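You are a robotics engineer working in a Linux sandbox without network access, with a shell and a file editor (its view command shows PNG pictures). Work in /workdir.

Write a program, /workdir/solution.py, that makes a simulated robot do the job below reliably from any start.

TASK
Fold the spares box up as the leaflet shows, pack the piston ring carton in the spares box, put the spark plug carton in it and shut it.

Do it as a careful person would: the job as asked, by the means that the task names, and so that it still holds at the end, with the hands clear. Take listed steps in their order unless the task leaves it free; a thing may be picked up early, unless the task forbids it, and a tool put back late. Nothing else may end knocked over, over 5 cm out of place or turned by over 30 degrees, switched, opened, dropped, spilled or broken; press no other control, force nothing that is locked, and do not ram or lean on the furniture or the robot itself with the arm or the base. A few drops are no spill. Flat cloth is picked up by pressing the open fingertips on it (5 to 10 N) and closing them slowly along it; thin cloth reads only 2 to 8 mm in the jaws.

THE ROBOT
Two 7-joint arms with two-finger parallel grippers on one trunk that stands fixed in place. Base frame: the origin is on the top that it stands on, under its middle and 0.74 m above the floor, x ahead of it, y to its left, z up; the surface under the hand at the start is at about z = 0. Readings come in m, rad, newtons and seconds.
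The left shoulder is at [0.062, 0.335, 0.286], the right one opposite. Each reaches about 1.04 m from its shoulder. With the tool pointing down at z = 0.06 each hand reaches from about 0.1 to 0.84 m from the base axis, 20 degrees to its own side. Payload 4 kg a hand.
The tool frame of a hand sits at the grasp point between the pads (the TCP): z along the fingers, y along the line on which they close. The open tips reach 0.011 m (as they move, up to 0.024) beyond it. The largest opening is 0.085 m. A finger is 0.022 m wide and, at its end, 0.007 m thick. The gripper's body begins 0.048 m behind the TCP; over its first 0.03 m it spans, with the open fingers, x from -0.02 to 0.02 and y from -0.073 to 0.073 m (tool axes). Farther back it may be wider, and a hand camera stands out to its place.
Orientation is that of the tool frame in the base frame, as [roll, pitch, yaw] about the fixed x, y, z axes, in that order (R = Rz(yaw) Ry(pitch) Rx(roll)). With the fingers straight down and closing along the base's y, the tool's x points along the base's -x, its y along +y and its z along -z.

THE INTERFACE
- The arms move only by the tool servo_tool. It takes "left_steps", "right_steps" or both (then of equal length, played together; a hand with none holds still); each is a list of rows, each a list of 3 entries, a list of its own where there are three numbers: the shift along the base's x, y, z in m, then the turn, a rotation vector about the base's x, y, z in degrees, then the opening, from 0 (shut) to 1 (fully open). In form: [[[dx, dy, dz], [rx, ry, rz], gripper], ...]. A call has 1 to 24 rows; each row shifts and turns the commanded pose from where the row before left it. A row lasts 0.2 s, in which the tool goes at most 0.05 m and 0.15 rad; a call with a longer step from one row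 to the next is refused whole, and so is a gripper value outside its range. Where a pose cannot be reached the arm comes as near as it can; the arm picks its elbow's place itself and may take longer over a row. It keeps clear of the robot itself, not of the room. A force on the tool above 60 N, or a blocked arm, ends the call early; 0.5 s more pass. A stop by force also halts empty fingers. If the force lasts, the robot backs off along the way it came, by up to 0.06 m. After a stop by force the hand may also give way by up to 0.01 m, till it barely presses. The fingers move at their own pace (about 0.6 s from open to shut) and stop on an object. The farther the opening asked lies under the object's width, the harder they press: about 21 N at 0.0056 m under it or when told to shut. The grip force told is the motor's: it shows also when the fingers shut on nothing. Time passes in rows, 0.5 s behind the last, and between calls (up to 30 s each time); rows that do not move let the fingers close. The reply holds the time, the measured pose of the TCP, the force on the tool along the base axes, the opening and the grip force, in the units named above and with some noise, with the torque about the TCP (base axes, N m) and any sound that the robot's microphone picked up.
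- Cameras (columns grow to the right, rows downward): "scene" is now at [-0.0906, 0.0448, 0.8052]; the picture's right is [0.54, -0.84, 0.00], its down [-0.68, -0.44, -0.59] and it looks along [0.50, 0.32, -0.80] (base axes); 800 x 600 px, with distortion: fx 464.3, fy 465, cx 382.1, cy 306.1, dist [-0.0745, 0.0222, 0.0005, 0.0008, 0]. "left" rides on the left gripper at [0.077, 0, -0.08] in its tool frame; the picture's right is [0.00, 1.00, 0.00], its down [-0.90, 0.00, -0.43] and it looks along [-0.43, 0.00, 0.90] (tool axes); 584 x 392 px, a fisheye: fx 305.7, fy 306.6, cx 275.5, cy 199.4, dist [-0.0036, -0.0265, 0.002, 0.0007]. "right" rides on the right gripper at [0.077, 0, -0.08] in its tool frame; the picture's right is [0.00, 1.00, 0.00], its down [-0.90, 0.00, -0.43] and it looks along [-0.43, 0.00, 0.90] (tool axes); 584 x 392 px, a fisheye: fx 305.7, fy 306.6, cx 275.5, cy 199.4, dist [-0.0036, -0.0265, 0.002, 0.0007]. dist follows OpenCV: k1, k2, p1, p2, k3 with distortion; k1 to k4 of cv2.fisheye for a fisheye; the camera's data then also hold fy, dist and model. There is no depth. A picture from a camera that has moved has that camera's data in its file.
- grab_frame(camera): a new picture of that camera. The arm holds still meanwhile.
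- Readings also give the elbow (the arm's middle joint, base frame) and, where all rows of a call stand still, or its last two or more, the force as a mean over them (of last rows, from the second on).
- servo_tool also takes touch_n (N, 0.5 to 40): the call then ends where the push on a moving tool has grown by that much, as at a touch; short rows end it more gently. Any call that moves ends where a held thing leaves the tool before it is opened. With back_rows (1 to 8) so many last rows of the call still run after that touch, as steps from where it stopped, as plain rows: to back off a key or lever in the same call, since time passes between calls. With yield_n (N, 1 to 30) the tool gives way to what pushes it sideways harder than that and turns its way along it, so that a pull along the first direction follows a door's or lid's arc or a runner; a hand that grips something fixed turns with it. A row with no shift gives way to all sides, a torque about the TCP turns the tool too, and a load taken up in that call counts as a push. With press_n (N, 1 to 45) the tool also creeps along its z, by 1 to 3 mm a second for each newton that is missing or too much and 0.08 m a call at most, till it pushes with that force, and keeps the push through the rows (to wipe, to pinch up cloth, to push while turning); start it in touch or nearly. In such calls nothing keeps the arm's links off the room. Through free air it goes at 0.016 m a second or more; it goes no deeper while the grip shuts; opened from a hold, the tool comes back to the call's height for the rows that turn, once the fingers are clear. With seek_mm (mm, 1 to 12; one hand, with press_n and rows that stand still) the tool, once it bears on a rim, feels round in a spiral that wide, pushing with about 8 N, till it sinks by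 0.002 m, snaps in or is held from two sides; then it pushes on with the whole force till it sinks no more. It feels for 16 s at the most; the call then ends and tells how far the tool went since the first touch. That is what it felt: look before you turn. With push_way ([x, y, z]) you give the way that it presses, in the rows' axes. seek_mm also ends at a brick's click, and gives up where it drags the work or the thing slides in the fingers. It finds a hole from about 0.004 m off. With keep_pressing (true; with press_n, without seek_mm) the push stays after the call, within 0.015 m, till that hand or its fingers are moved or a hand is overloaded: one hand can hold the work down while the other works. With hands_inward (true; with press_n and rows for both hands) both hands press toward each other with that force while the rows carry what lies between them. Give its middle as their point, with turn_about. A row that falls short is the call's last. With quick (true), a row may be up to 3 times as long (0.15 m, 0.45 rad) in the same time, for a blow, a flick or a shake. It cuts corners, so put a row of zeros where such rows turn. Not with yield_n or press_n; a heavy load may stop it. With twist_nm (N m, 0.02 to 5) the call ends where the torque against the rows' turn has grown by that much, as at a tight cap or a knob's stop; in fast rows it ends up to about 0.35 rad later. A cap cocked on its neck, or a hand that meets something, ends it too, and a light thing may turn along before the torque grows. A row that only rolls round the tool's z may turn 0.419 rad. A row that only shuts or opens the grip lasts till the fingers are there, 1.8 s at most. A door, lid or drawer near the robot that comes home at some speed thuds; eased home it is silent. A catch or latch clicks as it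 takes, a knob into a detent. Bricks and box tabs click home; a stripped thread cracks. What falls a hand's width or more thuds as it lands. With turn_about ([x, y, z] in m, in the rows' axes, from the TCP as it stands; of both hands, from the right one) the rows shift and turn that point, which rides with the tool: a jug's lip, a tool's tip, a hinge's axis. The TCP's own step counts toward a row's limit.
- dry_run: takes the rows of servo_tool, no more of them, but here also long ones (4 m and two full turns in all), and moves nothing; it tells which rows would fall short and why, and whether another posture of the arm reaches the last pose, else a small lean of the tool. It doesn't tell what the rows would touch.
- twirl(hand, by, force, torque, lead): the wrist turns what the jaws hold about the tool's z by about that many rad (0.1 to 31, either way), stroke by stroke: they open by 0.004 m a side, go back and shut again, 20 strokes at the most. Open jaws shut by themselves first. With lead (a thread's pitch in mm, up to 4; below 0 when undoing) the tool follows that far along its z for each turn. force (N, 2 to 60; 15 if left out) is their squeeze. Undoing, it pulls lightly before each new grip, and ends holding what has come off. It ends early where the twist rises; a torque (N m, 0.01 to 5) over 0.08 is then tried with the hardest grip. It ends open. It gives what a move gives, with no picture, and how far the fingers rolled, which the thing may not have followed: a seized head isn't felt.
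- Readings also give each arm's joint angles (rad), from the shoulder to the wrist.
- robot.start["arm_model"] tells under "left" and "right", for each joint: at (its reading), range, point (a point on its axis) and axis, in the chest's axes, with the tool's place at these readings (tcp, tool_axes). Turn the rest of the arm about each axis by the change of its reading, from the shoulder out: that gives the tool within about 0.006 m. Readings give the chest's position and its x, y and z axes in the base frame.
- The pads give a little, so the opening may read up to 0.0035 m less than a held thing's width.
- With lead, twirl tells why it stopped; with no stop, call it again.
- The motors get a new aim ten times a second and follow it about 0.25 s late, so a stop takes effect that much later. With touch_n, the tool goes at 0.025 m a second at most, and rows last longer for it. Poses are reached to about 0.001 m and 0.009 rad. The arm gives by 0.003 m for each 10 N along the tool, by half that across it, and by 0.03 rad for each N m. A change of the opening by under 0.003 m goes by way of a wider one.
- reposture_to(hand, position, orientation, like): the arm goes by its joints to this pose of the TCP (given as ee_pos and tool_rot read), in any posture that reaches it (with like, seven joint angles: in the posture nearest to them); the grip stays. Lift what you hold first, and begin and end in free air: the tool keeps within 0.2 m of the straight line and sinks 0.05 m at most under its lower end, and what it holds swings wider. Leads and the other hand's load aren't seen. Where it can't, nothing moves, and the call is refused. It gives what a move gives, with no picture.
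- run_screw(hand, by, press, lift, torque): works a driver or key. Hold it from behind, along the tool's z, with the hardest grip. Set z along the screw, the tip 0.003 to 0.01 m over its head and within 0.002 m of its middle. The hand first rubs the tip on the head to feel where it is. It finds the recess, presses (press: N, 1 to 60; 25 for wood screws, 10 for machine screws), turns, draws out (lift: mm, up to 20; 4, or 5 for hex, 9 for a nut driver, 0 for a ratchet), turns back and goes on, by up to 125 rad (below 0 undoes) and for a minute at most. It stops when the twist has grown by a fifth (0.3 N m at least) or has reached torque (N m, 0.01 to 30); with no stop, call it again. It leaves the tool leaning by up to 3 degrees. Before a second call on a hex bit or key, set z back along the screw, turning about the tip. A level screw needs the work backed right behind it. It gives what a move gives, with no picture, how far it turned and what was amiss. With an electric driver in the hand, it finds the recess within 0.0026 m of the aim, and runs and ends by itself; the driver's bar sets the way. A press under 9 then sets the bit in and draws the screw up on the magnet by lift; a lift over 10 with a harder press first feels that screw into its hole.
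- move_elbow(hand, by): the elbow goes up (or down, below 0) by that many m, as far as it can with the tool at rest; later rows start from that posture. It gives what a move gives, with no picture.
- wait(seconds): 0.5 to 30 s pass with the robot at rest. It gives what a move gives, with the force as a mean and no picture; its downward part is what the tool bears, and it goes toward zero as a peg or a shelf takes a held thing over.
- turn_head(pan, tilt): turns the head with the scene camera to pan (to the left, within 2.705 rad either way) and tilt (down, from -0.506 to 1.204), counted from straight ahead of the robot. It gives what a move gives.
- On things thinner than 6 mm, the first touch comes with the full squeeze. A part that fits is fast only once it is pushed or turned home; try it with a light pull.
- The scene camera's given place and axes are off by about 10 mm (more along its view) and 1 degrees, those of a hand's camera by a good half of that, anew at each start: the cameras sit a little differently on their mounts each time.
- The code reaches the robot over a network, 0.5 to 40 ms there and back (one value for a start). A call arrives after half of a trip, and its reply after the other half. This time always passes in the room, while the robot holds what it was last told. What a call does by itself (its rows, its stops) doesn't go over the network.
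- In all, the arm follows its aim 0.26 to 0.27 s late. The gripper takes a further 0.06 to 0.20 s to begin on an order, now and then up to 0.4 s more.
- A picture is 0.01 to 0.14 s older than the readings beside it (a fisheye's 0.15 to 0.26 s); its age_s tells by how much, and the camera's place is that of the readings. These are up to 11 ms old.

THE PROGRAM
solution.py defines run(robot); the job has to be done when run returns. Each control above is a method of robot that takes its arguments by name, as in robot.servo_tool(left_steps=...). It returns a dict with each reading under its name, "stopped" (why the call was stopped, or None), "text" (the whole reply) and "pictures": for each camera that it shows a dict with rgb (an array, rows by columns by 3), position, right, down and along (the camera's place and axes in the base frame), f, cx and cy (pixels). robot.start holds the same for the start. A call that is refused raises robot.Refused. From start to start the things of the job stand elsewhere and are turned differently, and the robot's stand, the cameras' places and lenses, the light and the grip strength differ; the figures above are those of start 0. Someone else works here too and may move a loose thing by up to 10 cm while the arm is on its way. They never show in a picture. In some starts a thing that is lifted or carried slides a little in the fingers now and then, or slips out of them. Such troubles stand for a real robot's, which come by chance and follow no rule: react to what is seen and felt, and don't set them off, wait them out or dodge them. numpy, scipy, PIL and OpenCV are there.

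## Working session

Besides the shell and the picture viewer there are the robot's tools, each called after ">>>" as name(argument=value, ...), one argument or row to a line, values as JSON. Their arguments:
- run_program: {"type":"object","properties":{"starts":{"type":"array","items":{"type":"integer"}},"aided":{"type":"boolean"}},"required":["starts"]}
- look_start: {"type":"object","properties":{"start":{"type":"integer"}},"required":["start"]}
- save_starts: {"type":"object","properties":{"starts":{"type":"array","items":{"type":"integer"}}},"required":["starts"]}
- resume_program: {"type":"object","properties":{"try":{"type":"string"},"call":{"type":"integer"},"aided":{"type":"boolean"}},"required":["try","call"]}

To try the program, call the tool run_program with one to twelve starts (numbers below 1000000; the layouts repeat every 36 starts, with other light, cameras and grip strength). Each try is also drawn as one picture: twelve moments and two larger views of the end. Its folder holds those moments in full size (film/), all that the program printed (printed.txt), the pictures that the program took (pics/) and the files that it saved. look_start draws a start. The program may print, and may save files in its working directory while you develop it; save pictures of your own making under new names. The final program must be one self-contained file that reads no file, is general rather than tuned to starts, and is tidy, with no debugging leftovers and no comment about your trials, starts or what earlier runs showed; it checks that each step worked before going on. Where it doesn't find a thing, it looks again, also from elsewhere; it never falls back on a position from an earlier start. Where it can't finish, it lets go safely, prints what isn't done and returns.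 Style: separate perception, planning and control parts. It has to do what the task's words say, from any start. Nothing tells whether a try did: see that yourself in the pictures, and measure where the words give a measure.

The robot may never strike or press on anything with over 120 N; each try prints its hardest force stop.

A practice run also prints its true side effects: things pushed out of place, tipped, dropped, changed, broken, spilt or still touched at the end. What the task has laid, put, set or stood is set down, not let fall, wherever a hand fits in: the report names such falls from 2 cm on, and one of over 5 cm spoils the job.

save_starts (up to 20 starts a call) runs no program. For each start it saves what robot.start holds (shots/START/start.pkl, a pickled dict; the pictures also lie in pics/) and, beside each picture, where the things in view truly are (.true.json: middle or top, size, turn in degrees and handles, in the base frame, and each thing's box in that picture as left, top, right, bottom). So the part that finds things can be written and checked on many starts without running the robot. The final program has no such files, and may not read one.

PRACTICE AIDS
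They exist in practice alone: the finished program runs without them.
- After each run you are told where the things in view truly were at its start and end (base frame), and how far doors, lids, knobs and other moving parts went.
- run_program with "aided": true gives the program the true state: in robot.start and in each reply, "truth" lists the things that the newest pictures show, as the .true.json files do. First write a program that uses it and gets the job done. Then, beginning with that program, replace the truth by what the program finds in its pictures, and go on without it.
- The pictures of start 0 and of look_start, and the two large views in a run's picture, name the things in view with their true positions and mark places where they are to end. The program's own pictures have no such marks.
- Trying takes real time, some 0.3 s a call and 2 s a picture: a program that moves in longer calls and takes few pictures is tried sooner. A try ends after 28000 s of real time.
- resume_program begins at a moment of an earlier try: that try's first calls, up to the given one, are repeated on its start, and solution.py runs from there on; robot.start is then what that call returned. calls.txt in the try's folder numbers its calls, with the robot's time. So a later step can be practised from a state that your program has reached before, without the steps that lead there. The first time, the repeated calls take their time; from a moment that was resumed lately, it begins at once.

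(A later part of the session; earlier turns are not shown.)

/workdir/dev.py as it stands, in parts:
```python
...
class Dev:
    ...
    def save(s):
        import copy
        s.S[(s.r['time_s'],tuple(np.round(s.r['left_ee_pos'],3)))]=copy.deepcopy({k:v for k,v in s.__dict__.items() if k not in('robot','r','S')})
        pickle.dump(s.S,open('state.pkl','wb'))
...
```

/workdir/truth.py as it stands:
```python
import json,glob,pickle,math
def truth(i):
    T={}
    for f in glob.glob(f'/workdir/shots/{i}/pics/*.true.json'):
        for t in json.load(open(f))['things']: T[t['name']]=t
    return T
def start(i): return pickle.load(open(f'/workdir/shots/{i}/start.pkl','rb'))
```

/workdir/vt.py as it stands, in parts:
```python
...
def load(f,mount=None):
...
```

```bash
cd /workdir && cat src/g_job.py harness.py; cat solution.py; cat ed.py; cat vt.py
```

```text
# ============================================================================= the job

class Watch:
    """Knows where the things are, and brings the cameras round to find out."""

    def __init__(self, arms, eyes):
        self.arms = arms
        self.eyes = eyes
        self.box = None
        self.cartons = {}
        self.right_away = False

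    def expect(self, frame=None, angles=()):
        self.box = self.box.changed(frame, angles)

    def fly(self, hand, pose):
        if hand == RIGHT and self.right_away:
            self.right_away = False
            self.arms.fly(RIGHT, self.standby(), lambda place: HIGH_WAY)
        self.arms.fly(hand, pose, clearance_over(self.box))

    def standby(self):
        return tip_pose(TRAY_PLACE, (0.33, -0.13, 0.15), attitude(45, -90, 15))

    def right_aside(self):
        if not self.right_away:
            self.fly(RIGHT, self.standby())

    def left_aside(self):
        self.fly(LEFT, tip_pose(self.box.frame, (-0.05, 0.2, 0.12), attitude(90)))

    def right_well_away(self):
        """Clear the whole working place for the left arm."""
        if not self.right_away:
            self.arms.fly(RIGHT, tip_pose(TRAY_PLACE, (0.5, -0.42, 0.32), attitude(45)), lambda place: HIGH_WAY)
            self.right_away = True

    def view(self, hand, target, distance, camera):
        self.fly(hand, viewpoint(hand, target, distance, camera))
        return self.eyes.shoot(hand)

    def survey(self):
        self.box = Box(self.eyes.find_blank())
        self.right_well_away()
        for hand in SHOULDERS:
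            self.arms.raise_elbow(hand)
        frame = self.box.frame
        views = [self.view(LEFT, frame.world((u, 0, 0)), distance, frame.yaw + camera)
                 for u, distance, camera in ((-0.05, 0.24, 150), (-0.05, 0.24, 90), (0.06, 0.2, 0))]
        self.box = self.eyes.calibrate(LEFT, views, self.box)

    def calibrate_right(self):
        frame = self.box.frame
        self.left_aside()
        views = [self.view(RIGHT, frame.world((u, 0, 0)), 0.18, frame.yaw + camera)
                 for u, camera in ((0.08, 20), (0.06, 95))]
        self.box = self.eyes.calibrate(RIGHT, views, self.box)
        self.right_aside()

    def inspect(self, u):
        self.right_aside()
        frame = self.box.frame
        view = self.view(LEFT, frame.world((u, 0, 0)), max(0.2, self.box.height() + 0.06), frame.yaw + 90)
        self.box = self.eyes.track([view], self.box)

    def confirm(self, hand):
        self.box = self.eyes.track([self.eyes.shoot(hand)], self.box)

    def find_cartons(self):
        views = [self.view(LEFT, TRAY_PLACE.world((u, 0, 0)), 0.24, TRAY_PLACE.yaw + camera)
                 for u, camera in ((0.15, 0), (0.3, 0))]
        for carton in CARTONS:
            self.cartons[carton.name] = self.eyes.find_carton(views, carton, self.box)
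        return views

    def confirm_carton(self, carton):
        self.cartons[carton.name] = self.eyes.find_carton([self.eyes.shoot(LEFT)], carton, self.box)
        return True


class Job:
    def __init__(self, robot):
        self.arms = Arms(robot)
        self.watch = Watch(self.arms, Eyes(robot))
        self.folder = Folder(self.arms, self.watch)
        self.carrier = Carrier(self.arms, self.watch)

    def steps(self):
        f, w = self.folder, self.watch

        def step(act, u, **angles):
            def do():
                act()
                w.expect(angles={k.replace("_", " "): a for k, a in angles.items()})
                w.inspect(u)
            return do
        return [
            ("survey", w.survey), ("park", self.clear_working_room), ("calibrate", w.calibrate_right),
            ("far side", step(lambda: f.fold_far(FAR_SIDE), 0, far_side=85)),
            ("draw", step(lambda: f.draw_by_far_side(TRAY_PLACE), 0)),
            ("near side", step(lambda: f.fold_near(NEAR_SIDE), 0, near_side=85)),
            ("near ears", step(lambda: f.fold_near_ears((-1, 1)), 0, near_back_ear=88, near_front_ear=88)),
            ("far ears", step(lambda: f.fold_far_ears((-1, 1)), 0, far_back_ear=88, far_front_ear=88)),
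            ("front", step(f.roll_front, 0, front_wall=90, wall_top=81, inner_wall=98)),
            ("draw2", step(lambda: f.draw_by_front(LID_PLACE), -0.1)),
            ("far wing", step(lambda: f.fold_far(FAR_WING), -0.14, far_wing=90)),
            ("near wing", step(lambda: f.fold_near(NEAR_WING), -0.14, near_wing=90)),
            ("flap", step(f.fold_flap, -0.14, flap=58)),
            ("lid up", step(f.raise_lid, 0, back_wall=45, lid=10)),
            ("pack", self.pack),
            ("shut", step(f.shut_lid, 0, back_wall=88, lid=92, flap=87)),
        ]

    def clear_working_room(self):
        w = self.watch
        views = w.find_cartons()
        room = working_room(w.box)
        for carton, other in (CARTONS, CARTONS[::-1]):
            place = w.cartons[carton.name][0]
            if gap_between(footprint(place, *carton.size[:2]), room) > 0.008:
                continue
            there = w.cartons[other.name][0]
            spots = list(parking_places(carton, room, [(footprint(there, *other.size[:2]), grip_outline(other, there))]))
            spot = min(spots, key=lambda s: norm(TRAY_PLACE.local(s.origin) - (0.27, 0, 0)))
            self.carrier.pick(carton)
            self.carrier.put(carton, spot, 0, 0.035)
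            w.confirm_carton(carton)

    def pack(self):
        w = self.watch
        w.right_well_away()
        for carton in CARTONS:
            self.carrier.pick(carton)
            self.carrier.put(carton, w.box.frame.moved(*carton.berth), CARD, RIM + 0.014)
            w.inspect(0)


def run(robot):
    job = Job(robot)
    for name, step in job.steps():
        step()
"dev harness: logging proxy + truth stubs"
import sys, inspect, pickle, time, os, glob, traceback, copy
import numpy as np
import core
from core import *
NAMES={'far side':'right side','near side':'left side','far front ear':'right front ear','far back ear':'right back ear','near front ear':'left front ear','near back ear':'left back ear',
 'front wall':'front wall','wall top':'wall top','inner wall':'inner wall','back wall':'back wall','lid':'lid','flap':'lid flap','far wing':'right lid wing','near wing':'left lid wing'}
SHORT={'far side':'fs','near side':'ns','far front ear':'ffe','far back ear':'fbe','near front ear':'nfe','near back ear':'nbe','front wall':'fw','wall top':'wt','inner wall':'iw','back wall':'bw','lid':'lid','flap':'fl','far wing':'fwi','near wing':'nwi'}
def true_box(T,fresh,hint=-45):
    b=T['spares box']; yaw=wrap(b['yaw']-90-hint,180)+hint; R=rot_z(yaw)[:2,:2]
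    P={'right side':(0,.0864),'left side':(0,-.0864),'front wall':(.0715,0),'back wall':(-.0716,0),'lid':None}
    E=[np.array(b['centre'][:2])]
    for n,p in P.items():
        if p and 'spares box '+n in fresh and 'spares box' in fresh: E.append(np.array(T['spares box '+n]['pivot'][:2])-R@p)
    ang={k:0. for k in PANELS}
    for k,n in NAMES.items():
        if 'spares box '+n in T: ang[k]=T['spares box '+n]['now']
    return Box(Frame(np.mean(E,0),yaw),ang)
class Proxy:
    def __init__(s,robot):
        s._r=robot; s.start=robot.start; s.T={}; s.fresh=set(); s.n=0; s.job=None; s.log=open('log.txt','a',buffering=1); s.last={}; s.stage=''; s.pics=0; s.seen={}
        s.see(robot.start)
    def see(s,r):
        s.fresh=set()
        for t in r.get('truth',[]): s.T[t['name']]=t; s.fresh.add(t['name'])
    def truth(s): return true_box(s.T,s.fresh) if 'spares box' in s.T else None
    def say(s,*a): print(*a,file=s.log)
    def __getattr__(s,name):
        f=getattr(s._r,name)
        def call(**kw):
            r=f(**kw); s.n+=1; s.see(r)
            try: s.note(name,kw,r)
            except Exception: s.say(traceback.format_exc())
            return r
        return call
    def note(s,name,kw,r):
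        fr=sys._getframe(2); st=[]
        while fr:
            if fr.f_code.co_filename.endswith('core.py'): st.append(fr.f_code.co_name)
            fr=fr.f_back
        st=[x for x in st[::-1] if x not in('do','<lambda>','run','move','<listcomp>','attempt')]
        tb=s.truth(); box=s.job.watch.box if s.job and s.job.watch.box else tb
        o=f"{s.n} {r.get('time_s',0):.0f}s {'/'.join(st[-2:])}"
        if name=='grab_frame':
            s.pics+=1; f=f"v{s.n:03d}_{kw['camera']}.pkl"
            pickle.dump(dict(pic=r['pictures'][kw['camera']],hand=kw['camera'],stage=s.stage,stack=st,reading={k:v for k,v in r.items() if k!='pictures'},
                truth=tb and (tb.frame.origin,tb.frame.yaw,tb.angles),belief=box and (box.frame.origin,box.frame.yaw,box.angles),T=copy.deepcopy(s.T)),open(f,'wb')); o+=' '+f
        hands=[h for h in SHOULDERS if h+'_steps' in kw] or ([h for h in SHOULDERS if np.linalg.norm(r[h+'_force'])>2] if name=='wait' else [])
        for h in hands:
            R=Rotation.from_euler('xyz',r[h+'_tool_rot']).as_matrix(); tip=np.array(r[h+'_ee_pos'])+R[:,2]*tip_reach(r[h+'_width'])
            F=np.array(r.get(h+'_mean force',r[h+'_force'])); fm=box.frame if box else Frame((0,0),0)
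            o+=f" {h[0]}({','.join('%.0f'%x if abs(x)>10 else '%.1f'%x for x in fm.local(tip)*1000)})"
            if np.linalg.norm(F)>1.8: o+=f" F({','.join('%.0f'%x for x in F@fm.R)})"
            if r[h+'_width']>0.0008: o+=f" w{r[h+'_width']*1000:.0f}"
        if tb and 'spares box' in s.fresh:
            if box:
                e=box.frame.local(tb.frame.origin)*1000; y=wrap(tb.frame.yaw-box.frame.yaw)
                if np.abs(e).max()>1.5 or abs(y)>1: o+=f" box({e[0]:.0f},{e[1]:.0f},{y:.0f}d)"
            if s.T['spares box']['tilt']>1: o+=f" tilt{s.T['spares box']['tilt']}"
        if tb:
            for k,a in tb.angles.items():
                if k in SHORT and abs(a-s.last.get(k,0))>=1.5: o+=f" {SHORT[k]}={a:.0f}"; s.last[k]=a
        extra=[l for l in r['text'].split('\n') if not l.startswith(('time_s','left_','right_','chest','head','left joints','right joints'))]
        if name!='grab_frame': o+=' '+' '.join(extra)[:200]
        s.say(o)
        if name!='grab_frame':
            with open('q.txt','a') as fq: print(s.n,s.stage,*[h[0]+' '+' '.join('%.2f'%x for x in r[h+'_joint angles']) for h in SHOULDERS],file=fq)
        for n,t in s.T.items():
            if 'carton' in n and n in s.fresh:
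                c=np.array(t['centre']); old=s.seen.get(n)
                if old is not None and np.linalg.norm(c-old)>0.004: s.say('   moved',n,np.round(old,3),np.round(c,3),t['yaw'],'tilt',t.get('tilt'))
                s.seen[n]=c
class TrueEyes(core.Eyes):
    def shoot(s,hand): return s.robot.grab_frame(camera=hand)['pictures'][hand]
    def find_blank(s): return s.robot.truth().frame
    def calibrate(s,hand,views,box): return s.robot.truth()
    def track(s,views,box): return s.robot.truth()
    def find_carton(s,views,carton,box):
        t=s.robot.T[carton.name]; return Frame(t['centre'],t['yaw']),max(0,t['centre'][2]-carton.size[2]/2)
def summary(p):
    tb=p.truth()
    if tb: p.say('==',p.stage,'%.0fs'%(time.time()-p.t0),' '.join(f"{SHORT[k]}={a:.0f}" for k,a in tb.angles.items() if k in SHORT and abs(a)>1.5))
def go(robot,true=True,until=None):
    if true: core.Eyes=TrueEyes
    p=Proxy(robot); job=p.job=core.Job(p); p.t0=time.time(); first=0; saved={}
    key=lambda r:np.r_[r['time_s']/100,r['left_ee_pos'],r['right_ee_pos'],r['left_joint angles'],r['right_joint angles']]
    if robot.start['time_s']>0:
        best=min(((np.abs(S['key']-key(robot.start)).max(),f,S) for f in glob.glob('/workdir/runs/*/states.pkl') for S in pickle.load(open(f,'rb')).values()),key=lambda x:x[0])
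        S=best[2]; p.say('resumed',best[:2],S['next']); first=S['next']; p.n=S['n']; p.T={**S['T'],**p.T}
        job.arms.aim=S['aim']; job.arms.clicks=S['clicks']; job.watch.__dict__.update(S['watch']); job.watch.eyes.__dict__.update(S['eyes'])
    try:
        for i,(name,step) in enumerate(job.steps()):
            if i<first: continue
            p.stage=name; step(); summary(p)
            saved[i]=copy.deepcopy(dict(key=key(job.arms.reading),next=i+1,n=p.n,T=p.T,aim=job.arms.aim,clicks=job.arms.clicks,
                watch={k:v for k,v in job.watch.__dict__.items() if k not in('arms','eyes')},eyes={k:v for k,v in job.watch.eyes.__dict__.items() if k!='robot'}))
            pickle.dump(saved,open('states.pkl','wb'))
            if name==until: break
    except Exception:
        p.say('FAILED',p.stage,traceback.format_exc()[-700:]); summary(p)
import numpy as np
from PIL import Image
def run(robot):
    for c in ('right','left'):
        Image.fromarray(robot.grab_frame(camera=c)['pictures'][c]['rgb']).save(f'x_{c}.png')
def sub(f,a,b):
    f='/workdir/'+f; s=open(f).read(); assert s.count(a)==1,(f,a,s.count(a)); open(f,'w').write(s.replace(a,b))
"offline vision test helpers"
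import pickle,glob,time,sys,numpy as np,cv2
from PIL import Image
from core import *
from harness import SHORT
np.set_printoptions(precision=1,suppress=True,linewidth=200)
def hand_pose(pic,opening=0.0):
    A=np.array([pic[k] for k in('right','down','along')],float); B=np.array([[0,1,0],[-.902,0,-.431],[-.431,0,.902]])
    R=A.T@B; return Pose(np.array(pic['position'])-R@(0.077,0,-0.08),R,opening)
def load(f,mount=None):
    d=pickle.load(open(f,'rb')); d['f']=f
    op=0.085 if 'confirm_carton' in d['stack'] else 0.034 if 'swing_back_wall' in d['stack'] else 0.0
    sp=d['spheres'] if 'spheres' in d else hand_spheres(hand_pose(d['pic'],op),True)
    d['view']=View(d['pic'],np.zeros(6) if mount is None else mount,sp)
    o,y,a=d['truth']; T=d['T']; far='spares box lid flap' if abs(a['back wall'])<1 and abs(a['lid'])<1 else None
    if far in T:
        y2=azimuth_of(o-vec(*T[far]['pivot'][:2],0))
        if abs(wrap(y2-y))<0.8: y=y2
    d['box']=Box(Frame(o,y),a); return d
def err(b,t):
    e=t.frame.local(b.frame.origin)*1000; return np.r_[e[:2],wrap(b.frame.yaw-t.frame.yaw)]
def draw(view,box,s=2):
    im=cv2.resize(view.picture['rgb'],None,fx=s,fy=s,interpolation=cv2.INTER_CUBIC); o=Outline(view,box); b=o.backing()
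    for p,n,k in zip(o.pixels,o.normals,b):
        c=(0,255,0) if k>.6 else (255,255,0) if k>.25 else (255,0,0); q=(p+.5)*s-.5
        cv2.circle(im,tuple(np.round(q*16).astype(int)),24,c,-1,cv2.LINE_AA,4)
    return Image.fromarray(im)
```

View /workdir/start0/pics/000_scene.png

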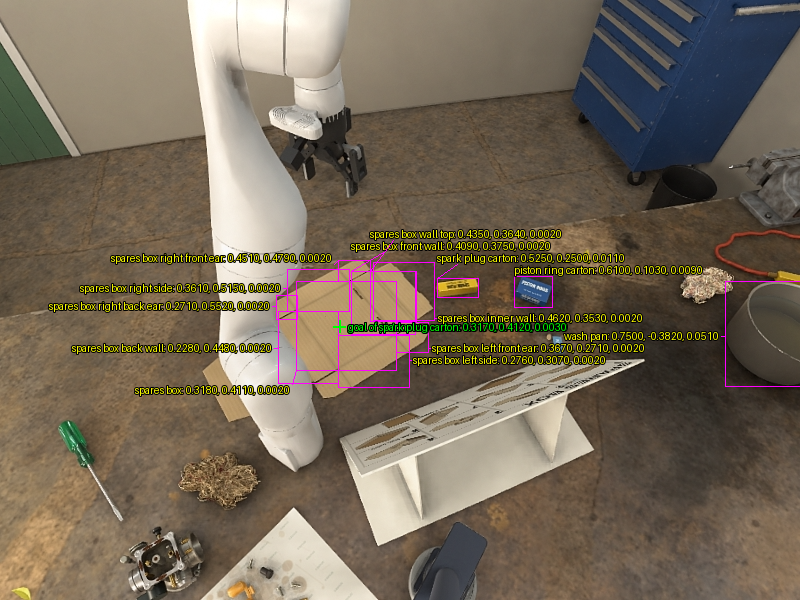

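```bash
cd /workdir && ls runs | tail -20; ls runs/045_*1/ | head -80; cat t2.py t3.py t5.py; cat lay.py; python3 lay.py
```

```text
040_start14
041_start14
042_start6
043_start13
043_start6
044_start13
044_start22
044_start3
044_start30
044_start31
044_start9
045_start1
045_start13
045_start21
045_start22
045_start3
045_start30
045_start31
045_start9
046_start22
runs/045_start1/:
calls.txt
film
film.png
log.txt
pics
printed.txt
q.txt
solution.py
states.pkl
v006_left.pkl
v008_left.pkl
v010_left.pkl
v012_left.pkl
v014_left.pkl
v016_left.pkl
v024_left.pkl
v026_left.pkl
v034_left.pkl
v038_right.pkl
v040_right.pkl
v049_left.pkl
v062_left.pkl
v070_left.pkl
v077_right.pkl
v089_left.pkl
v109_left.pkl
v132_left.pkl
v137_right.pkl
v166_left.pkl
v176_left.pkl
v185_left.pkl
v197_left.pkl
v203_right.pkl
v215_left.pkl
v223_left.pkl
v234_left.pkl
v241_left.pkl
v254_left.pkl
v257_left.pkl
v266_left.pkl
v268_left.pkl
v277_left.pkl
v296_left.pkl

runs/045_start21/:
calls.txt
film
film.png
log.txt
pics
printed.txt
q.txt
solution.py
states.pkl
v006_left.pkl
v008_left.pkl
v010_left.pkl
v012_left.pkl
v014_left.pkl
v016_left.pkl
v024_left.pkl
v026_left.pkl
v034_left.pkl
v038_right.pkl
v040_right.pkl
v049_left.pkl
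v062_left.pkl
v070_left.pkl
v077_right.pkl
v090_left.pkl
v110_left.pkl
v133_left.pkl
v138_right.pkl
v170_left.pkl
v180_left.pkl
v188_left.pkl
v200_left.pkl
v206_right.pkl
v218_left.pkl
from vt import *
rng=np.random.default_rng(0); mounts={}
def calibrate(run):
    D=[load(f) for f in sorted(glob.glob(run+'/v*_left.pkl'))[:3]]; V=[d['view'] for d in D]; t=D[1]['box']
    b=t.changed(t.frame.moved(*rng.normal(0,.015,2),rng.normal(0,2)))
    b,sc=search_box(V[1],b,0.12,np.arange(-180,180,3)); e0=err(b,t)
    b=fit_box(V,b,calibrate=True,reaches=(24,16,10,6,3,2,2))
    return V,b,t,sc,e0
if __name__=='__main__':
  for run in sorted(glob.glob('runs/04[45]_*')):
    t0=time.time(); V,b,t,sc,e0=calibrate(run); m=V[0].mount; mounts[run]=m
    print(run[5:],'%.3f'%sc,e0,err(b,t),np.degrees(m[:3]),m[3:]*1000,'agree %.2f %d'%agreement(V,b),'%.1fs'%(time.time()-t0))
  pickle.dump(mounts,open('mounts.pkl','wb'))
from vt import *
from collections import defaultdict
rng=np.random.default_rng(0); mounts=pickle.load(open('mounts.pkl','rb'))
LOOSE={'far side':['far side','far front ear','far back ear'],'near side':['near side','near front ear','near back ear'],'near ears':['near front ear','near back ear'],'far ears':['far front ear','far back ear'],
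 'front':['front wall','wall top','inner wall'],'far wing':['far wing'],'near wing':['near wing'],'flap':['flap'],'lid up':['back wall','lid'],'shut':['back wall','lid']}
R=defaultdict(list)
for run in sorted(glob.glob(sys.argv[1] if len(sys.argv)>1 else 'runs/045_*')):
    for f in sorted(glob.glob(run+'/v*_left.pkl')):
        d=load(f,mounts[run]); st=d['stage']
        if 'inspect' not in d['stack']: continue
        t=d['box']; L=LOOSE.get(st,[]); o,y,a=d['belief']
        b=Box(t.frame.moved(*rng.normal(0,.003,2),rng.normal(0,1)),a)
        if max([abs(a[k]-t.angles[k]) for k in a])>20: print('unexpected',f,st,'%.2f %d'%agreement([d['view']],fit_box([d['view']],b,L),L or PANELS)); continue
        b=fit_box([d['view']],b,L)
        R[st].append(np.r_[err(b,t),[b.angles[k]-t.angles[k] for k in L],100*agreement([d['view']],b)[0],100*agreement([d['view']],b,L)[0],agreement([d['view']],b,L)[1]])
        if run.endswith('start3'): draw(d['view'],b,1).save(f'v/t_{len(glob.glob("v/t_*")):02d}.png')
for st,E in R.items():
    E=np.array(E); print(f'{st:10s} n={len(E)} min',E.min(0),'max',E.max(0))
from vt import *
from collections import defaultdict
mounts=pickle.load(open('mounts.pkl','rb')); R=defaultdict(list); bad=[]
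t0=time.time();n=0
for run in sorted(glob.glob(sys.argv[1] if len(sys.argv)>1 else 'runs/045_*')):
    for f in sorted(glob.glob(run+'/v*_left.pkl')):
        d=load(f,mounts[run]); v=d['view']; kind='hover' if 'confirm_carton' in d['stack'] else 'find' if 'find_cartons' in d['stack'] else 'insp' if d['stage'] in('draw','front','lid up','pack','shut') and 'inspect' in d['stack'] else None
        if not kind: continue
        mid=v.eye-v.axes[2]*v.eye[2]/v.axes[2,2]
        for c in CARTONS:
            t=d['T'].get(c.name)
            if not t: continue
            tp=Frame(t['centre'],t['yaw']); vis=v.shows(footprint(tp,*c.size[:2])+UP*.02).mean()
            if d['stage']=='shut': vis=0
            p,sc=search_carton(v,c,mid,0.4); n+=1; e=norm(p.origin-tp.origin)*1000; a=abs(wrap(p.yaw-tp.yaw,180))
            k=(c.name[:6],kind,'vis' if vis==1 else 'part' if vis>0 else 'hid','hit' if e<25 else 'miss'); R[k].append((sc*100,e,a))
            if k[3]=='miss' and (vis==1 or sc>.15) or k[3]=='hit' and vis==1 and (e>6 or a>6): bad.append((f[9:-9],c.name[:6],round(sc,2),round(e),round(a)))
for k in sorted(R): E=np.array(R[k]); print(k,len(E),'score',np.percentile(E[:,0],[0,10,50,100]),'err',np.percentile(E[:,1],[50,100]),'ang',np.percentile(E[:,2],[50,100]))
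print(bad[:25],len(bad),(time.time()-t0)/n)
from truth import *
import numpy as np
c=np.sqrt(.5)
def UV(p): return np.array([c*(p[0]-p[1]),c*(p[0]+p[1])])
for i in range(36):
    T=truth(i); b=T['spares box']; y=(b['yaw']-90+45+90)%180-90
    o=f"{i:2d} box {UV(b['centre'])[0]:6.3f} {UV(b['centre'])[1]:.3f} {y:4.0f}"
    for n in('piston ring carton','spark plug carton'):
        if n in T: t=T[n]; o+=f" | {UV(t['centre'])[0]:.2f} {UV(t['centre'])[1]:.2f} {(t['yaw']+45+90)%180-90:4.0f}"
    print(o)
 0 box -0.066 0.515   23 | 0.36 0.50  -38 | 0.19 0.55   -4
 1 box  0.006 0.499  -20 | 0.33 0.59  -80 | 0.24 0.47  -70
 2 box  0.021 0.496    1 | 0.38 0.43  -22 | 0.31 0.59  -61
 3 box -0.175 0.544   -1 | 0.09 0.64  -27 | 0.26 0.61   36
 4 box  0.166 -0.080  -46 | 0.03 0.14   -9 | -0.14 0.20   20
 5 box  0.028 0.475   -6 | 0.44 0.44   73 | 0.30 0.58  -73
 6 box  0.028 0.501  -13 | 0.28 0.58  -59 | 0.35 0.46   89
 7 box -0.064 0.517  -26 | 0.19 0.64   84 | 0.23 0.53  -60
 8 box -0.026 0.497    8 | 0.39 0.46   28 | 0.21 0.65   46
 9 box  0.023 0.497   24 | 0.41 0.47   68 | 0.27 0.45   -3
10 box  0.028 0.510  -12 | 0.22 0.60   57 | 0.32 0.41   20
11 box  0.023 0.459    0 | 0.26 0.51   12 | 0.36 0.52   68
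12 box -0.035 0.524  -21 | 0.32 0.62  -23 | 0.32 0.45   28
13 box  0.051 0.438    4 | 0.37 0.49  -46 | 0.39 0.59   17
14 box  0.098 0.497    3 | 0.40 0.42  -75 | 0.43 0.52  -85
15 box -0.049 0.501   -3 | 0.31 0.61   58 | 0.36 0.52   11
16 box  0.021 0.474  -25 | 0.29 0.43  -29 | 0.41 0.49   -2
17 box  0.014 0.440  -14 | 0.31 0.47   44 | 0.47 0.48  -71
18 box -0.023 0.515   -9 | 0.32 0.50  -21 | 0.28 0.60    3
19 box  0.001 0.507  -14 | 0.27 0.54   53 | 0.36 0.57   61
20 box -0.018 0.459   -2 | 0.39 0.41   46 | 0.40 0.57    5
21 box  0.004 0.457  -24 | 0.32 0.43   18 | 0.24 0.53   69
22 box -0.026 0.489  -14 | 0.25 0.39  -66 | 0.35 0.42   54
23 box -0.078 0.532    6 | 0.35 0.59   16 | 0.31 0.51   20
24 box  0.008 0.508  -20 | 0.32 0.47  -67 | 0.32 0.64  -67
25 box -0.064 0.528  -29 | 0.38 0.55  -66 | 0.18 0.55   81
26 box -0.023 0.523  -15 | 0.24 0.63   83 | 0.29 0.54   -7
27 box  0.031 0.451   17 | 0.40 0.49   13 | 0.29 0.48   85
28 box  0.043 0.499  -12 | 0.33 0.39   64 | 0.38 0.51   54
29 box  0.021 0.501  -23 | 0.39 0.46  -75 | 0.29 0.51  -37
30 box  0.009 0.535  -35 | 0.31 0.56   73 | 0.24 0.66   27
31 box -0.011 0.443    4 | 0.23 0.40   13 | 0.48 0.47  -60
32 box -0.075 0.506  -21 | 0.21 0.42   21 | 0.31 0.42   80
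33 box -0.054 0.492    8 | 0.38 0.52   29 | 0.26 0.55   40
34 box -0.057 0.467   17 | 0.20 0.49   19 | 0.38 0.49   27
35 box  0.004 0.526   10 | 0.27 0.44   -9 | 0.27 0.56  -89
```

```bash
cd /workdir && cut -c1-150 runs/045_start3/log.txt | awk 'NR>=36' | grep -vE "/fly( |$)|fly/fly" | head -215
```

```text
   moved spark plug carton [0.59  0.038 0.046] [0.591 0.038 0.011] -45.0 tilt 0
32 59s put/set_opening l(568,-90,9.7) w32 
33 61s put/shift l(567,-90,74) w32 
34 0s clear_working_room/confirm_carton v034_left.pkl
== park 51s 
38 0s calibrate_right/view v038_right.pkl
40 0s calibrate_right/view v040_right.pkl
== calibrate 66s 
44 90s press/shift r(-1.3,-29,8.3) F(1,-2,4) 
45 92s press/shift r(-1.5,-28,7.7) F(3,-5,12) 
46 93s press/shift r(-1.5,-28,7.6) F(3,-5,18) 
47 94s press/shift r(-1.5,-28,7.6) F(2,-3,20) 
48 95s press/shift r(-1.4,-28,7.7) F(1,-3,21) 
49 96s press/shift r(-1.5,-28,7.6) F(1,-3,23) 
50 0s fold_far/confirm v050_left.pkl
51 98s start_crease/meet_edge l(-0.1,154,4.9) 
52 99s start_crease/meet_edge l(-0.2,154,0.0) F(-0,-1,3) 
53 101s meet_edge/shift l(-0.5,148,0.6) F(1,8,0) 
54 102s meet_edge/shift l(-0.5,148,0.6) F(0,9,0) 
55 103s meet_edge/shift l(-0.5,148,0.7) F(0,10,0) 
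56 106s fold_panel/start_crease l(-0.9,136,34) F(1,10,4) fs=41 
57 107s fold_panel/start_crease l(-1.5,156,3.2) fs=15 
58 111s fold_far/fold_panel l(-0.6,67,30) F(-1,4,6) fs=139 ffe=-7 fbe=-7 
59 112s fold_panel/shift l(-0.9,66,28) F(-0,2,10) fs=142 ffe=-15 fbe=-15 
60 120s fold_panel/wait l(-0.7,65,26) F(-1,2,10) r(-1.0,-29,7.6) F(1,-2,23) fs=144 ffe=-23 fbe=-23 
61 122s fold_far/fold_panel l(0.1,115,39) fs=85 ffe=-9 fbe=-9 
64 0s inspect/view v064_left.pkl box(2,-3,-1d)
== far side 112s fs=85 ffe=-9 fbe=-9
66 134s draw_by_far_side l(-0.9,87,22) w34 
67 136s draw_by_far_side l(-0.5,87,22) w3 fs=90 
68 141s draw_by_far_side l(-107,95,22) w3 box(-108,8,-1d) 
69 145s draw_by_far_side l(-0.6,88,22) w3 
70 147s draw_by_far_side l(-1.6,88,76) w34 fs=85 
73 0s inspect/view v073_left.pkl
== draw 134s fs=85 ffe=-9 fbe=-9
75 157s press/shift l(-0.2,41,4.7) F(-3,-2,13) 
76 158s press/shift l(-0.1,41,4.5) F(-4,-5,28) 
77 159s press/shift l(-0.2,41,4.5) F(-2,-3,28) 
79 0s fold_near/confirm v079_right.pkl
80 164s start_crease/meet_edge r(0.5,-155,6.4) 
81 165s start_crease/meet_edge r(0.4,-155,-0.1) F(-0,-1,2) 
82 167s meet_edge/shift r(-0.3,-148,0.2) F(1,-8,6) 
83 168s meet_edge/shift r(-0.1,-148,0.2) F(0,-11,8) 
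84 171s fold_panel/start_crease r(-0.4,-139,29) F(0,-13,4) ns=35 
85 172s fold_panel/start_crease r(-0.7,-156,2.9) ns=12 
86 176s fold_near/fold_panel r(-0.2,-63,24) F(2,-9,5) ns=141 nfe=-12 nbe=-12 
87 177s fold_panel/shift r(-0.2,-62,23) F(2,-8,8) ns=144 nfe=-20 nbe=-20 
88 185s fold_panel/wait l(-0.3,42,4.4) F(-2,-1,28) r(-0.4,-61,22) F(2,-6,6) box(-0,2,-1d) ns=146 nfe=-26 nbe=-26 
89 187s fold_near/fold_panel r(-0.4,-116,38) box(-0,2,-1d) ns=86 nfe=-12 nbe=-12 
92 0s inspect/view v092_left.pkl
== near side 173s fs=85 ffe=-9 fbe=-9 ns=86 nfe=-12 nbe=-12
94 197s press/shift l(0.1,43,6.1) F(-2,-2,9) 
95 198s press/shift l(0.2,43,5.9) F(-2,-4,20) 
96 200s press/shift l(0.1,43,5.8) F(-1,-1,19) 
98 204s fold_near_ears/fold_ear r(-117,-129,10) 
99 207s fold_near_ears/fold_ear r(-104,-59,13) ns=90 nbe=56 
100 208s fold_near_ears/fold_ear r(-105,-80,16) w39 
101 211s fold_near_ears/fold_ear r(-35,-74,16) w30 ns=87 nbe=150 
102 213s fold_near_ears/fold_ear r(-36,-81,16) w15 nbe=166 
103 215s fold_near_ears/fold_ear r(-37,-77,71) w27 nbe=90 
105 219s fold_near_ears/fold_ear r(117,-129,10) 
106 221s fold_near_ears/fold_ear r(105,-59,13) nfe=54 
107 223s fold_near_ears/fold_ear r(105,-79,16) w39 nfe=55 
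108 225s fold_near_ears/fold_ear r(36,-74,16) w30 ns=85 nfe=149 
109 227s fold_near_ears/fold_ear r(36,-81,16) w14 ns=88 nfe=165 stopped in row 7 (right hand): the held thing left the tool; the commanded pose is now
110 229s fold_near_ears/fold_ear r(37,-77,72) w28 ns=86 nfe=89 
113 0s inspect/view v113_left.pkl
== near ears 214s fs=85 ffe=-9 fbe=-9 ns=86 nfe=89 nbe=90
116 244s press/shift r(0.2,-10,3.3) F(0,-1,3) 
117 245s press/shift r(0.2,-9.9,3.0) F(1,-3,8) 
118 246s press/shift r(0.0,-9.9,2.9) F(1,-3,11) 
120 249s fold_far_ears/fold_ear l(-118,129,13) 
121 252s fold_far_ears/fold_ear l(-104,59,14) F(-1,1,-0) fs=87 fbe=55 
122 253s fold_far_ears/fold_ear l(-105,80,17) w39 
123 256s fold_far_ears/fold_ear l(-36,74,17) w29 fbe=150 
124 258s fold_far_ears/fold_ear l(-37,82,17) w13 fs=89 fbe=167 
125 260s fold_far_ears/fold_ear l(-36,77,74) w28 fs=86 fbe=89 
127 263s fold_far_ears/fold_ear l(118,129,12) 
128 266s fold_far_ears/fold_ear l(106,59,13) ffe=54 
129 268s fold_far_ears/fold_ear l(105,80,16) w39 ffe=56 
130 270s fold_far_ears/fold_ear l(36,75,16) w30 fs=87 ffe=148 
131 272s fold_far_ears/fold_ear l(36,82,16) F(1,2,0) w12 fs=89 ffe=167 
132 274s fold_far_ears/fold_ear l(36,77,73) w28 fs=86 ffe=90 
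136 0s inspect/view v136_left.pkl
== far ears 261s fs=86 ffe=90 fbe=89 ns=86 nfe=89 nbe=90
138 290s press/shift l(-41,-17,4.6) F(-0,-1,11) 
139 291s press/shift l(-41,-17,4.4) F(-1,-3,23) 
141 0s roll_front/confirm v141_right.pkl
142 295s curl_front/meet_edge r(195,-19,6.2) 
143 296s curl_front/meet_edge r(195,-18,0.0) F(1,1,2) 
144 298s meet_edge/shift r(189,-18,0.0) F(5,-0,2) 
145 299s meet_edge/shift r(189,-18,0.0) F(8,1,2) 
146 300s meet_edge/shift r(189,-18,0.1) F(9,0,2) 
147 303s roll_front/curl_front r(168,-19,55) F(7,-1,2) fw=13 wt=24 iw=14 
148 305s roll_front/curl_front r(204,-18,10) fw=0 wt=6 iw=-1 
149 305s curl_front/meet_edge r(195,-18,5.6) 
150 307s curl_front/meet_edge r(195,-18,0.1) F(-0,-1,2) 
151 308s meet_edge/shift r(189,-18,0.1) F(5,-0,2) 
152 310s meet_edge/shift r(189,-18,0.1) F(8,1,2) 
153 313s roll_front/curl_front r(115,-18,80) F(2,-1,1) fw=35 wt=55 iw=14 
154 316s roll_front/curl_front r(204,-19,30) fw=13 wt=25 iw=1 
156 326s roll_front r(59,-18,57) F(-1,1,3) w48 fw=88 wt=74 iw=10 ffe=94 nfe=94 
157 327s roll_front r(59,-18,57) F(-0,1,3) w48 
158 329s roll_front r(54,-19,8.5) F(-1,2,3) w38 fw=90 wt=98 iw=48 fs=90 ffe=92 ns=90 nfe=92 
159 331s roll_front r(59,-18,7.6) F(-2,-0,0) w29 iw=61 ffe=90 nfe=90 
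160 333s roll_front r(63,-18,8.2) F(-3,-1,1) w20 wt=80 iw=87 
161 335s roll_front r(68,-18,9.0) F(-1,-1,3) w10 wt=71 iw=109 fs=89 
162 336s roll_front r(68,-18,8.6) F(0,-6,10) w9 wt=74 iw=106 
163 338s roll_front r(67,-18,5.1) w30 wt=77 iw=102 
164 339s roll_front/shift r(68,-19,74) w30 
166 342s roll_front/click_tabs r(65,-19,62) ns=89 
167 344s roll_front/click_tabs r(65,-18,56) F(1,-4,11) wt=81 iw=98 heard: click, click
168 344s click_tabs/shift r(66,-19,77) F(-1,-1,-2) 
171 0s inspect/view v171_left.pkl
== front 330s fw=90 wt=81 iw=98 fs=89 ffe=90 fbe=89 ns=89 nfe=90 nbe=89
174 358s draw_by_front r(68,-18,19) w30 
175 359s draw_by_front r(68,-18,19) w10 
176 362s draw_by_front r(68,-18,20) w10 
177 364s draw_by_front r(68,-18,20) w31 
178 365s draw_by_front/shift r(69,-19,80) w31 
181 0s inspect/view v181_left.pkl
== draw2 348s fw=90 wt=81 iw=98 fs=89 ffe=90 fbe=89 ns=89 nfe=90 nbe=89
184 378s press/shift r(-200,-31,6.7) F(1,-2,5) 
185 380s press/shift r(-200,-31,6.5) F(3,-7,17) 
186 381s press/shift r(-200,-30,6.5) F(2,-5,20) 
187 382s press/shift r(-201,-30,6.5) F(1,-4,22) 
188 383s press/shift r(-200,-30,6.5) F(1,-3,22) 
189 0s fold_far/confirm v189_left.pkl
190 384s start_crease/meet_edge l(-200,143,5.9) 
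191 386s start_crease/meet_edge l(-200,144,0.1) F(0,0,2) 
192 387s meet_edge/shift l(-201,135,0.2) F(-1,4,1) 
193 389s meet_edge/shift l(-201,135,0.7) F(0,10,0) 
194 391s fold_panel/start_crease l(-201,125,28) F(2,9,2) fwi=41 
195 392s fold_panel/start_crease l(-201,144,2.9) fwi=16 
196 396s fold_far/fold_panel l(-200,64,20) F(-0,3,4) fwi=149 
197 405s fold_panel/wait l(-200,64,20) F(-0,3,3) r(-200,-31,6.5) F(1,-3,22) 
198 407s fold_far/fold_panel l(-201,107,34) fwi=89 
201 0s inspect/view v201_left.pkl
== far wing 404s fw=90 wt=81 iw=98 fs=89 ffe=90 fbe=89 fwi=89 ns=89 nfe=90 nbe=89
203 417s press/shift l(-200,37,4.6) F(-1,-2,15) 
204 418s press/shift l(-200,37,4.3) F(-3,-5,32) 
205 419s press/shift l(-200,37,4.2) F(-2,-2,28) 
207 0s fold_near/confirm v207_right.pkl
208 424s start_crease/meet_edge r(-199,-143,5.8) 
209 425s start_crease/meet_edge r(-200,-143,-0.2) 
210 427s meet_edge/shift r(-199,-137,-0.1) F(1,-10,6) 
211 429s fold_panel/start_crease r(-199,-130,24) F(1,-13,4) nwi=34 
212 430s fold_panel/start_crease r(-199,-145,3.0) nwi=12 
213 434s fold_near/fold_panel r(-199,-49,19) F(0,-2,2) nwi=155 
214 443s fold_panel/wait l(-200,37,4.3) F(-0,-2,28) r(-199,-49,19) F(1,-1,3) 
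215 445s fold_near/fold_panel r(-199,-106,32) nwi=92 
218 0s inspect/view v218_left.pkl
== near wing 461s fw=90 wt=81 iw=98 fs=89 ffe=90 fbe=89 fwi=89 ns=89 nfe=90 nbe=89 nwi=92
221 460s press/shift r(-161,1.8,5.7) F(1,-2,5) 
222 462s press/shift r(-161,2.1,5.3) F(2,-8,17) 
223 463s press/shift r(-161,2.1,5.2) F(1,-6,22) 
224 464s press/shift r(-161,2.1,5.2) F(1,-4,24) 
225 466s press/shift r(-161,2.1,5.3) F(1,-2,24) 
226 467s press/shift r(-161,2.1,5.3) F(1,-1,27) 
227 0s fold_flap/confirm v227_left.pkl
228 468s start_crease/meet_edge l(-317,0.3,5.9) 
229 469s start_crease/meet_edge l(-316,0.5,0.2) F(0,1,2) 
230 471s meet_edge/shift l(-310,0.5,0.2) F(-7,0,5) 
231 472s meet_edge/shift l(-309,0.5,0.2) F(-12,0,6) 
232 475s fold_panel/start_crease l(-300,0.5,27) F(-16,0,8) fl=38 
233 476s fold_panel/start_crease l(-318,-0.1,2.4) fl=14 
234 480s fold_flap/fold_panel l(-259,0.4,35) F(-2,-0,2) fl=105 
235 481s fold_panel/wait l(-259,0.4,35) F(-3,0,2) r(-160,1.8,5.3) F(1,-2,27) 
236 483s fold_flap/fold_panel l(-292,0.2,26) fl=56 
239 0s inspect/view v239_left.pkl
== flap 517s fw=90 wt=81 iw=98 fl=56 fs=89 ffe=90 fbe=89 fwi=89 ns=89 nfe=90 nbe=89 nwi=92
242 501s press/shift r(29,-14,7.5) F(-0,-2,5) 
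243 502s press/shift r(29,-13,7.2) F(-1,-4,13) 
244 504s press/shift r(29,-13,7.2) F(-1,-4,17) 
245 505s press/shift r(29,-13,7.1) F(-1,-3,17) 
246 0s swing_back_wall/confirm v246_left.pkl
247 506s raise_lid/swing_back_wall l(-197,82,17) w34 
248 507s raise_lid/swing_back_wall l(-196,82,17) w3 fwi=90 
249 512s raise_lid/swing_back_wall l(-176,83,73) F(2,2,-1) w3 
250 513s swing_back_wall/set_opening l(-175,83,73) w26 fwi=89 
251 514s raise_lid/swing_back_wall l(-169,82,122) w26 bw=16 
253 522s raise_lid l(-36,0.2,160) bw=90 lid=23 fl=56 
254 530s raise_lid/wait r(28,-13,7.2) F(0,-0,17) 
255 532s raise_lid l(-219,0.7,105) lid=10 
256 533s raise_lid/shift l(-248,0.7,106) bw=45 
259 0s inspect/view v259_left.pkl
== lid up 579s fw=90 wt=81 iw=98 bw=45 lid=10 fl=56 fs=89 ffe=90 fbe=89 fwi=89 ns=89 nfe=90 nbe=90 nwi=92
262 0s pick/confirm_carton v262_left.pkl
263 550s pack/pick l(179,1.5,69) w66 
264 552s pack/pick l(179,1.3,8.4) w66 
265 554s pick/set_opening l(179,2.2,5.4) w49 
   moved piston ring carton [0.649 0.096 0.009] [0.534 0.243 0.077] 136.0 tilt 0
267 561s pack/put l(-3.8,28,8.4) w49 stopped in row 15 (left hand): the force on the tool changed by as much as was asked; the commanded pose now lies
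   moved piston ring carton [0.534 0.243 0.077] [0.535 0.243 0.012] 136.0 tilt 0
268 563s put/set_opening l(-3.8,28,10) w58 
269 564s put/shift l(-3.4,27,76) w58 
271 0s inspect/view v271_left.pkl
273 0s pick/confirm_carton v273_left.pkl
274 575s pack/pick l(178,-81,70) w41 
275 577s pack/pick l(179,-81,11) w41 
276 579s pick/set_opening l(179,-81,9.9) w24 
   moved spark plug carton [0.591 0.038 0.011] [0.492 0.196 0.079] -44.0 tilt 0
278 585s pack/put l(-2.7,-37,13) w24 stopped in row 15 (left hand): the force on the tool changed by as much as was asked; the commanded pose now lies
   moved spark plug carton [0.492 0.196 0.079] [0.492 0.196 0.014] -44.0 tilt 0
279 587s put/set_opening l(-2.7,-36,14) w32 
280 588s put/shift l(-2.5,-37,79) w32 
282 0s inspect/view v282_left.pkl
== pack 618s fw=90 wt=81 iw=98 bw=45 lid=10 fl=56 fs=89 ffe=90 fbe=89 fwi=89 ns=89 nfe=90 nbe=90 nwi=92
286 606s shut_lid r(72,-10,54) F(1,-1,8) 
287 608s shut_lid l(-62,-0.0,167) lid=15 
288 612s shut_lid l(-54,0.2,83) w85 bw=90 lid=45 
289 613s shut_lid r(121,1.5,70) 
290 615s shut_lid l(-41,-0.5,62) w85 box(4,-0,0d) lid=62 
291 619s shut_lid r(71,1.1,56) F(3,0,0) box(4,-0,0d) fl=104 
292 620s shut_lid/lower l(-41,-0.5,56) F(-1,-0,4) w85 box(4,-0,0d) bw=88 lid=70 fl=107 
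```

```bash
cd /workdir && python3 - <<'E'
import pickle,glob
from PIL import Image,ImageDraw
fs=sorted(glob.glob('runs/045_start3/v*.pkl'))
ims=[]
for f in fs:
    d=pickle.load(open(f,'rb'))
    if 'inspect' in d['stack']:
        im=Image.fromarray(d['pic']['rgb']).resize((390,262)); ImageDraw.Draw(im).text((4,4),d['stage'],fill=(255,255,0)); ims.append(im)
W=Image.new('RGB',(390*4,262*((len(ims)+3)//4)))
for i,im in enumerate(ims): W.paste(im,(i%4*390,i//4*262))
W.save('v/m.png')
E
```

```text
(no output)
```

View /workdir/v/m.png

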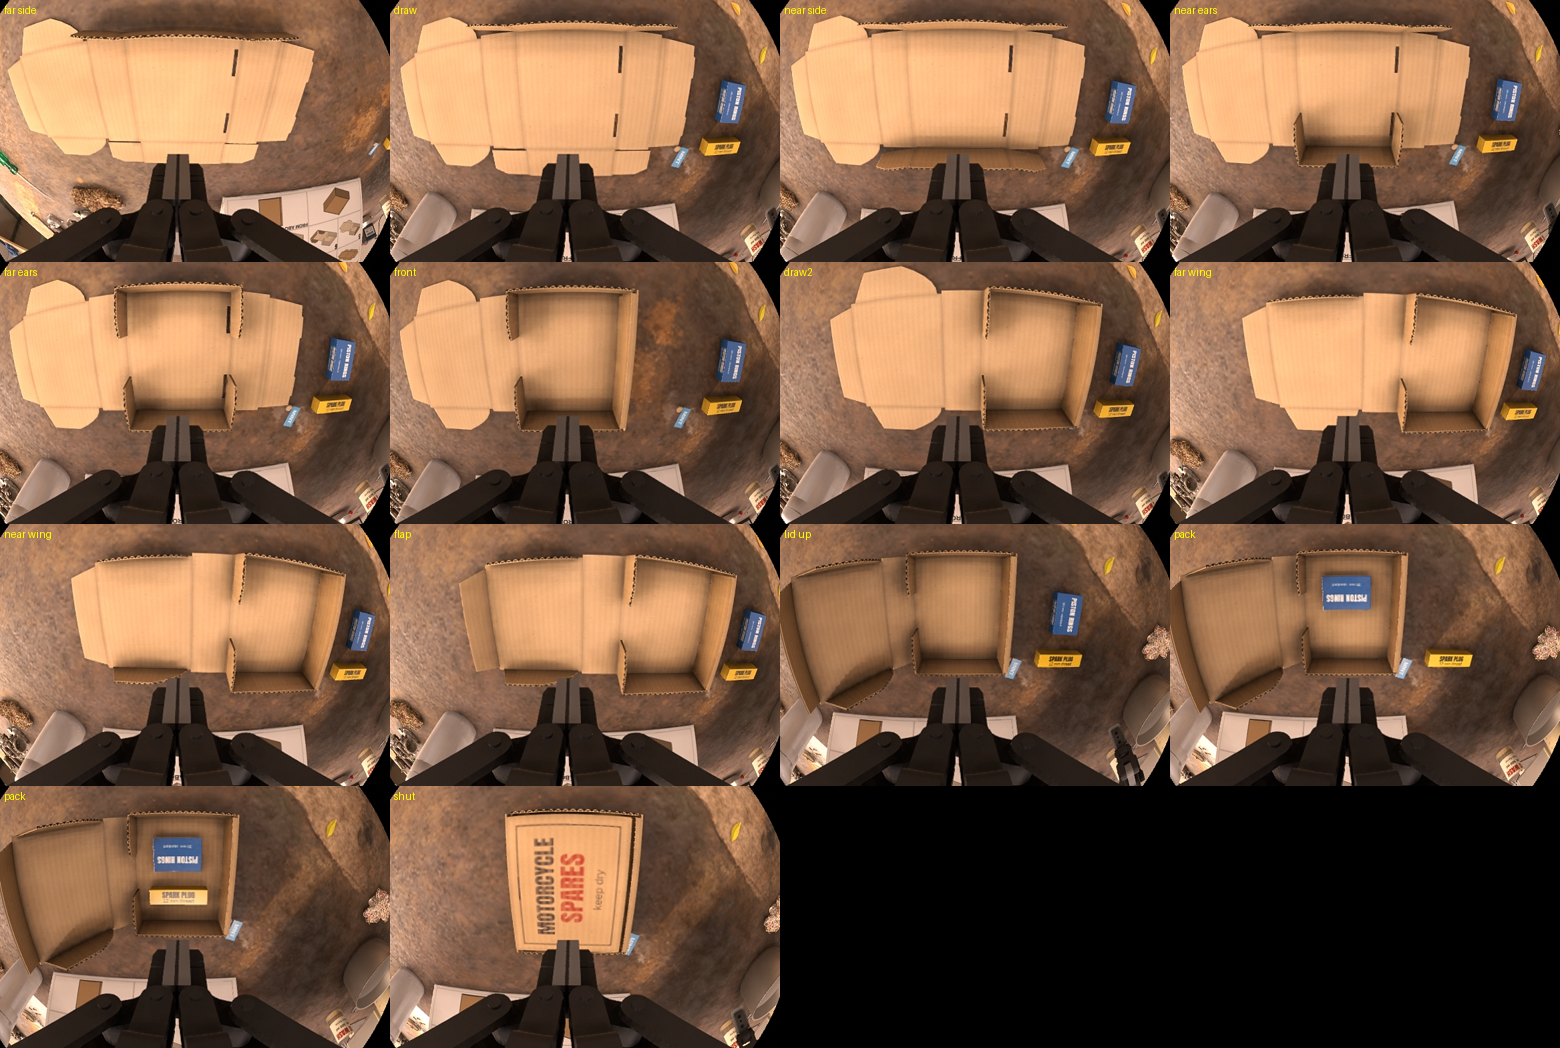

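```bash
cd /workdir && for d in runs/04[2-5]_*; do grep -B2 -H "moved" $d/log.txt | grep -B1 moved | grep -vE "^--" | awk 'NR%2==1{a=$0} NR%2==0{print substr(a,1,90) " || " substr($0,index($0,"moved"))}' | grep -v "/put" ; done | cut -c1-220; grep -hE "box\((-?[0-9]{2,}|[^)]*,-?[0-9]{2,},)" runs/04[2-5]_*/log.txt | grep -v draw_by | cut -c1-140 | head; cat runs/045_start31/printed.txt | head; grep -A8 "pack/pick" runs/045_start31/log.txt | tail -32 | cut -c1-170
```

```text
runs/045_start1/log.txt-20 38s put/fly l(353,152,41) w49  || moved piston ring carton [0.647 0.185 0.009] [0.645 0.094 0.046] -135.0 tilt 0
runs/045_start1/log.txt-30 55s put/fly l(381,80,42) w24  || moved spark plug carton [0.503 0.167 0.011] [0.592 0.036 0.044] 135.0 tilt 0
runs/045_start1/log.txt-261 545s put/fly l(-2.5,29,73) w49  || moved piston ring carton [0.65  0.096 0.009] [0.54  0.244 0.078] 135.0 tilt 0
runs/045_start1/log.txt-272 569s put/fly l(-3.6,-33,78) w24  || moved spark plug carton [0.592 0.039 0.011] [0.495 0.201 0.079] 135.0 tilt 0
runs/045_start13/log.txt-20 37s put/fly l(353,52,40) w49  || moved piston ring carton [0.608 0.089 0.009] [0.647 0.081 0.044] -45.0 tilt 0
runs/045_start13/log.txt-259 539s put/fly l(-3.2,27,73) w49  || moved piston ring carton [0.648 0.081 0.009] [0.537 0.24  0.077] -44.0 tilt 0
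runs/045_start13/log.txt-270 563s put/fly l(-5.1,-36,77) w24  || moved spark plug carton [0.697 0.143 0.011] [0.491 0.195 0.08 ] 136.0 tilt 0
runs/045_start21/log.txt-20 38s put/fly l(326,220,40) w49  || moved piston ring carton [0.534 0.077 0.009] [0.648 0.096 0.043] 45.0 tilt 1
runs/045_start21/log.txt-30 53s put/fly l(400,253,44) w24  || moved spark plug carton [0.539 0.204 0.011] [0.707 0.041 0.047] -135.0 tilt 0
runs/045_start21/log.txt-264 550s put/fly l(-2.9,27,73) w50  || moved piston ring carton [0.647 0.096 0.009] [0.54  0.239 0.078] -44.0 tilt 0
runs/045_start22/log.txt-20 40s put/fly l(392,129,39) w48  || moved piston ring carton [0.451 0.103 0.009] [0.638 0.094 0.043] -142.0 tilt 0
runs/045_start22/log.txt-21 41s put/fly l(396,136,39) w48  || moved piston ring carton [0.638 0.094 0.043] [0.646 0.093 0.043] -135.0 tilt 0
runs/045_start3/log.txt-20 39s put/fly l(565,-9.6,41) w49  || moved piston ring carton [0.519 0.383 0.009] [0.648 0.096 0.044] -135.0 tilt 0
runs/045_start3/log.txt-30 55s put/fly l(567,-91,44) w24  || moved spark plug carton [0.619 0.249 0.011] [0.59  0.038 0.046] -45.0 tilt 0
runs/045_start3/log.txt-266 558s put/fly l(-4.0,27,74) w49  || moved piston ring carton [0.649 0.096 0.009] [0.534 0.243 0.077] 136.0 tilt 0
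runs/045_start3/log.txt-277 582s put/fly l(-2.3,-36,78) w24  || moved spark plug carton [0.591 0.038 0.011] [0.492 0.196 0.079] -44.0 tilt 0
runs/045_start30/log.txt-20 38s put/fly l(319,210,39) w49  || moved piston ring carton [0.622 0.176 0.009] [0.647 0.095 0.043] 45.0 tilt 0
runs/045_start30/log.txt-30 55s put/fly l(382,255,44) w24  || moved spark plug carton [0.635 0.292 0.011] [0.703 0.039 0.047] -135.0 tilt 0
runs/045_start30/log.txt-266 555s put/fly l(-4.5,26,73) w49  || moved piston ring carton [0.647 0.096 0.009] [0.54  0.236 0.077] -45.0 tilt 0
runs/045_start30/log.txt-277 578s put/fly l(-5.3,-36,78) w24  || moved spark plug carton [0.702 0.04  0.011] [0.494 0.194 0.079] 135.0 tilt 0
runs/045_start30/log.txt-283 593s fly/fly l(-221,1.4,88) box(20,-0,0d) bw=0 lid=19 fl=67  || moved piston ring carton [0.541 0.236 0.012] [0.554 0.222 0.012] -45.0 tilt 0
runs/045_start31/log.txt-20 38s put/fly l(407,64,38) w38  || moved piston ring carton [0.451 0.121 0.009] [0.639 0.105 0.009] 39.0 tilt 0
runs/045_start9/log.txt-20 35s put/fly l(363,-89,46) w24  || moved spark plug carton [0.512 0.129 0.011] [0.675 0.122 0.047] 134.0 tilt 0
283 593s fly/fly l(-221,1.4,88) box(20,-0,0d) bw=0 lid=19 fl=67 
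284 597s fly/fly r(231,-127,148) box(20,-0,0d) 
285 600s fly/fly r(71,-11,66) box(20,-0,0d) 
286 602s shut_lid r(71,-11,47) box(22,-1,0d) fl=64 
```

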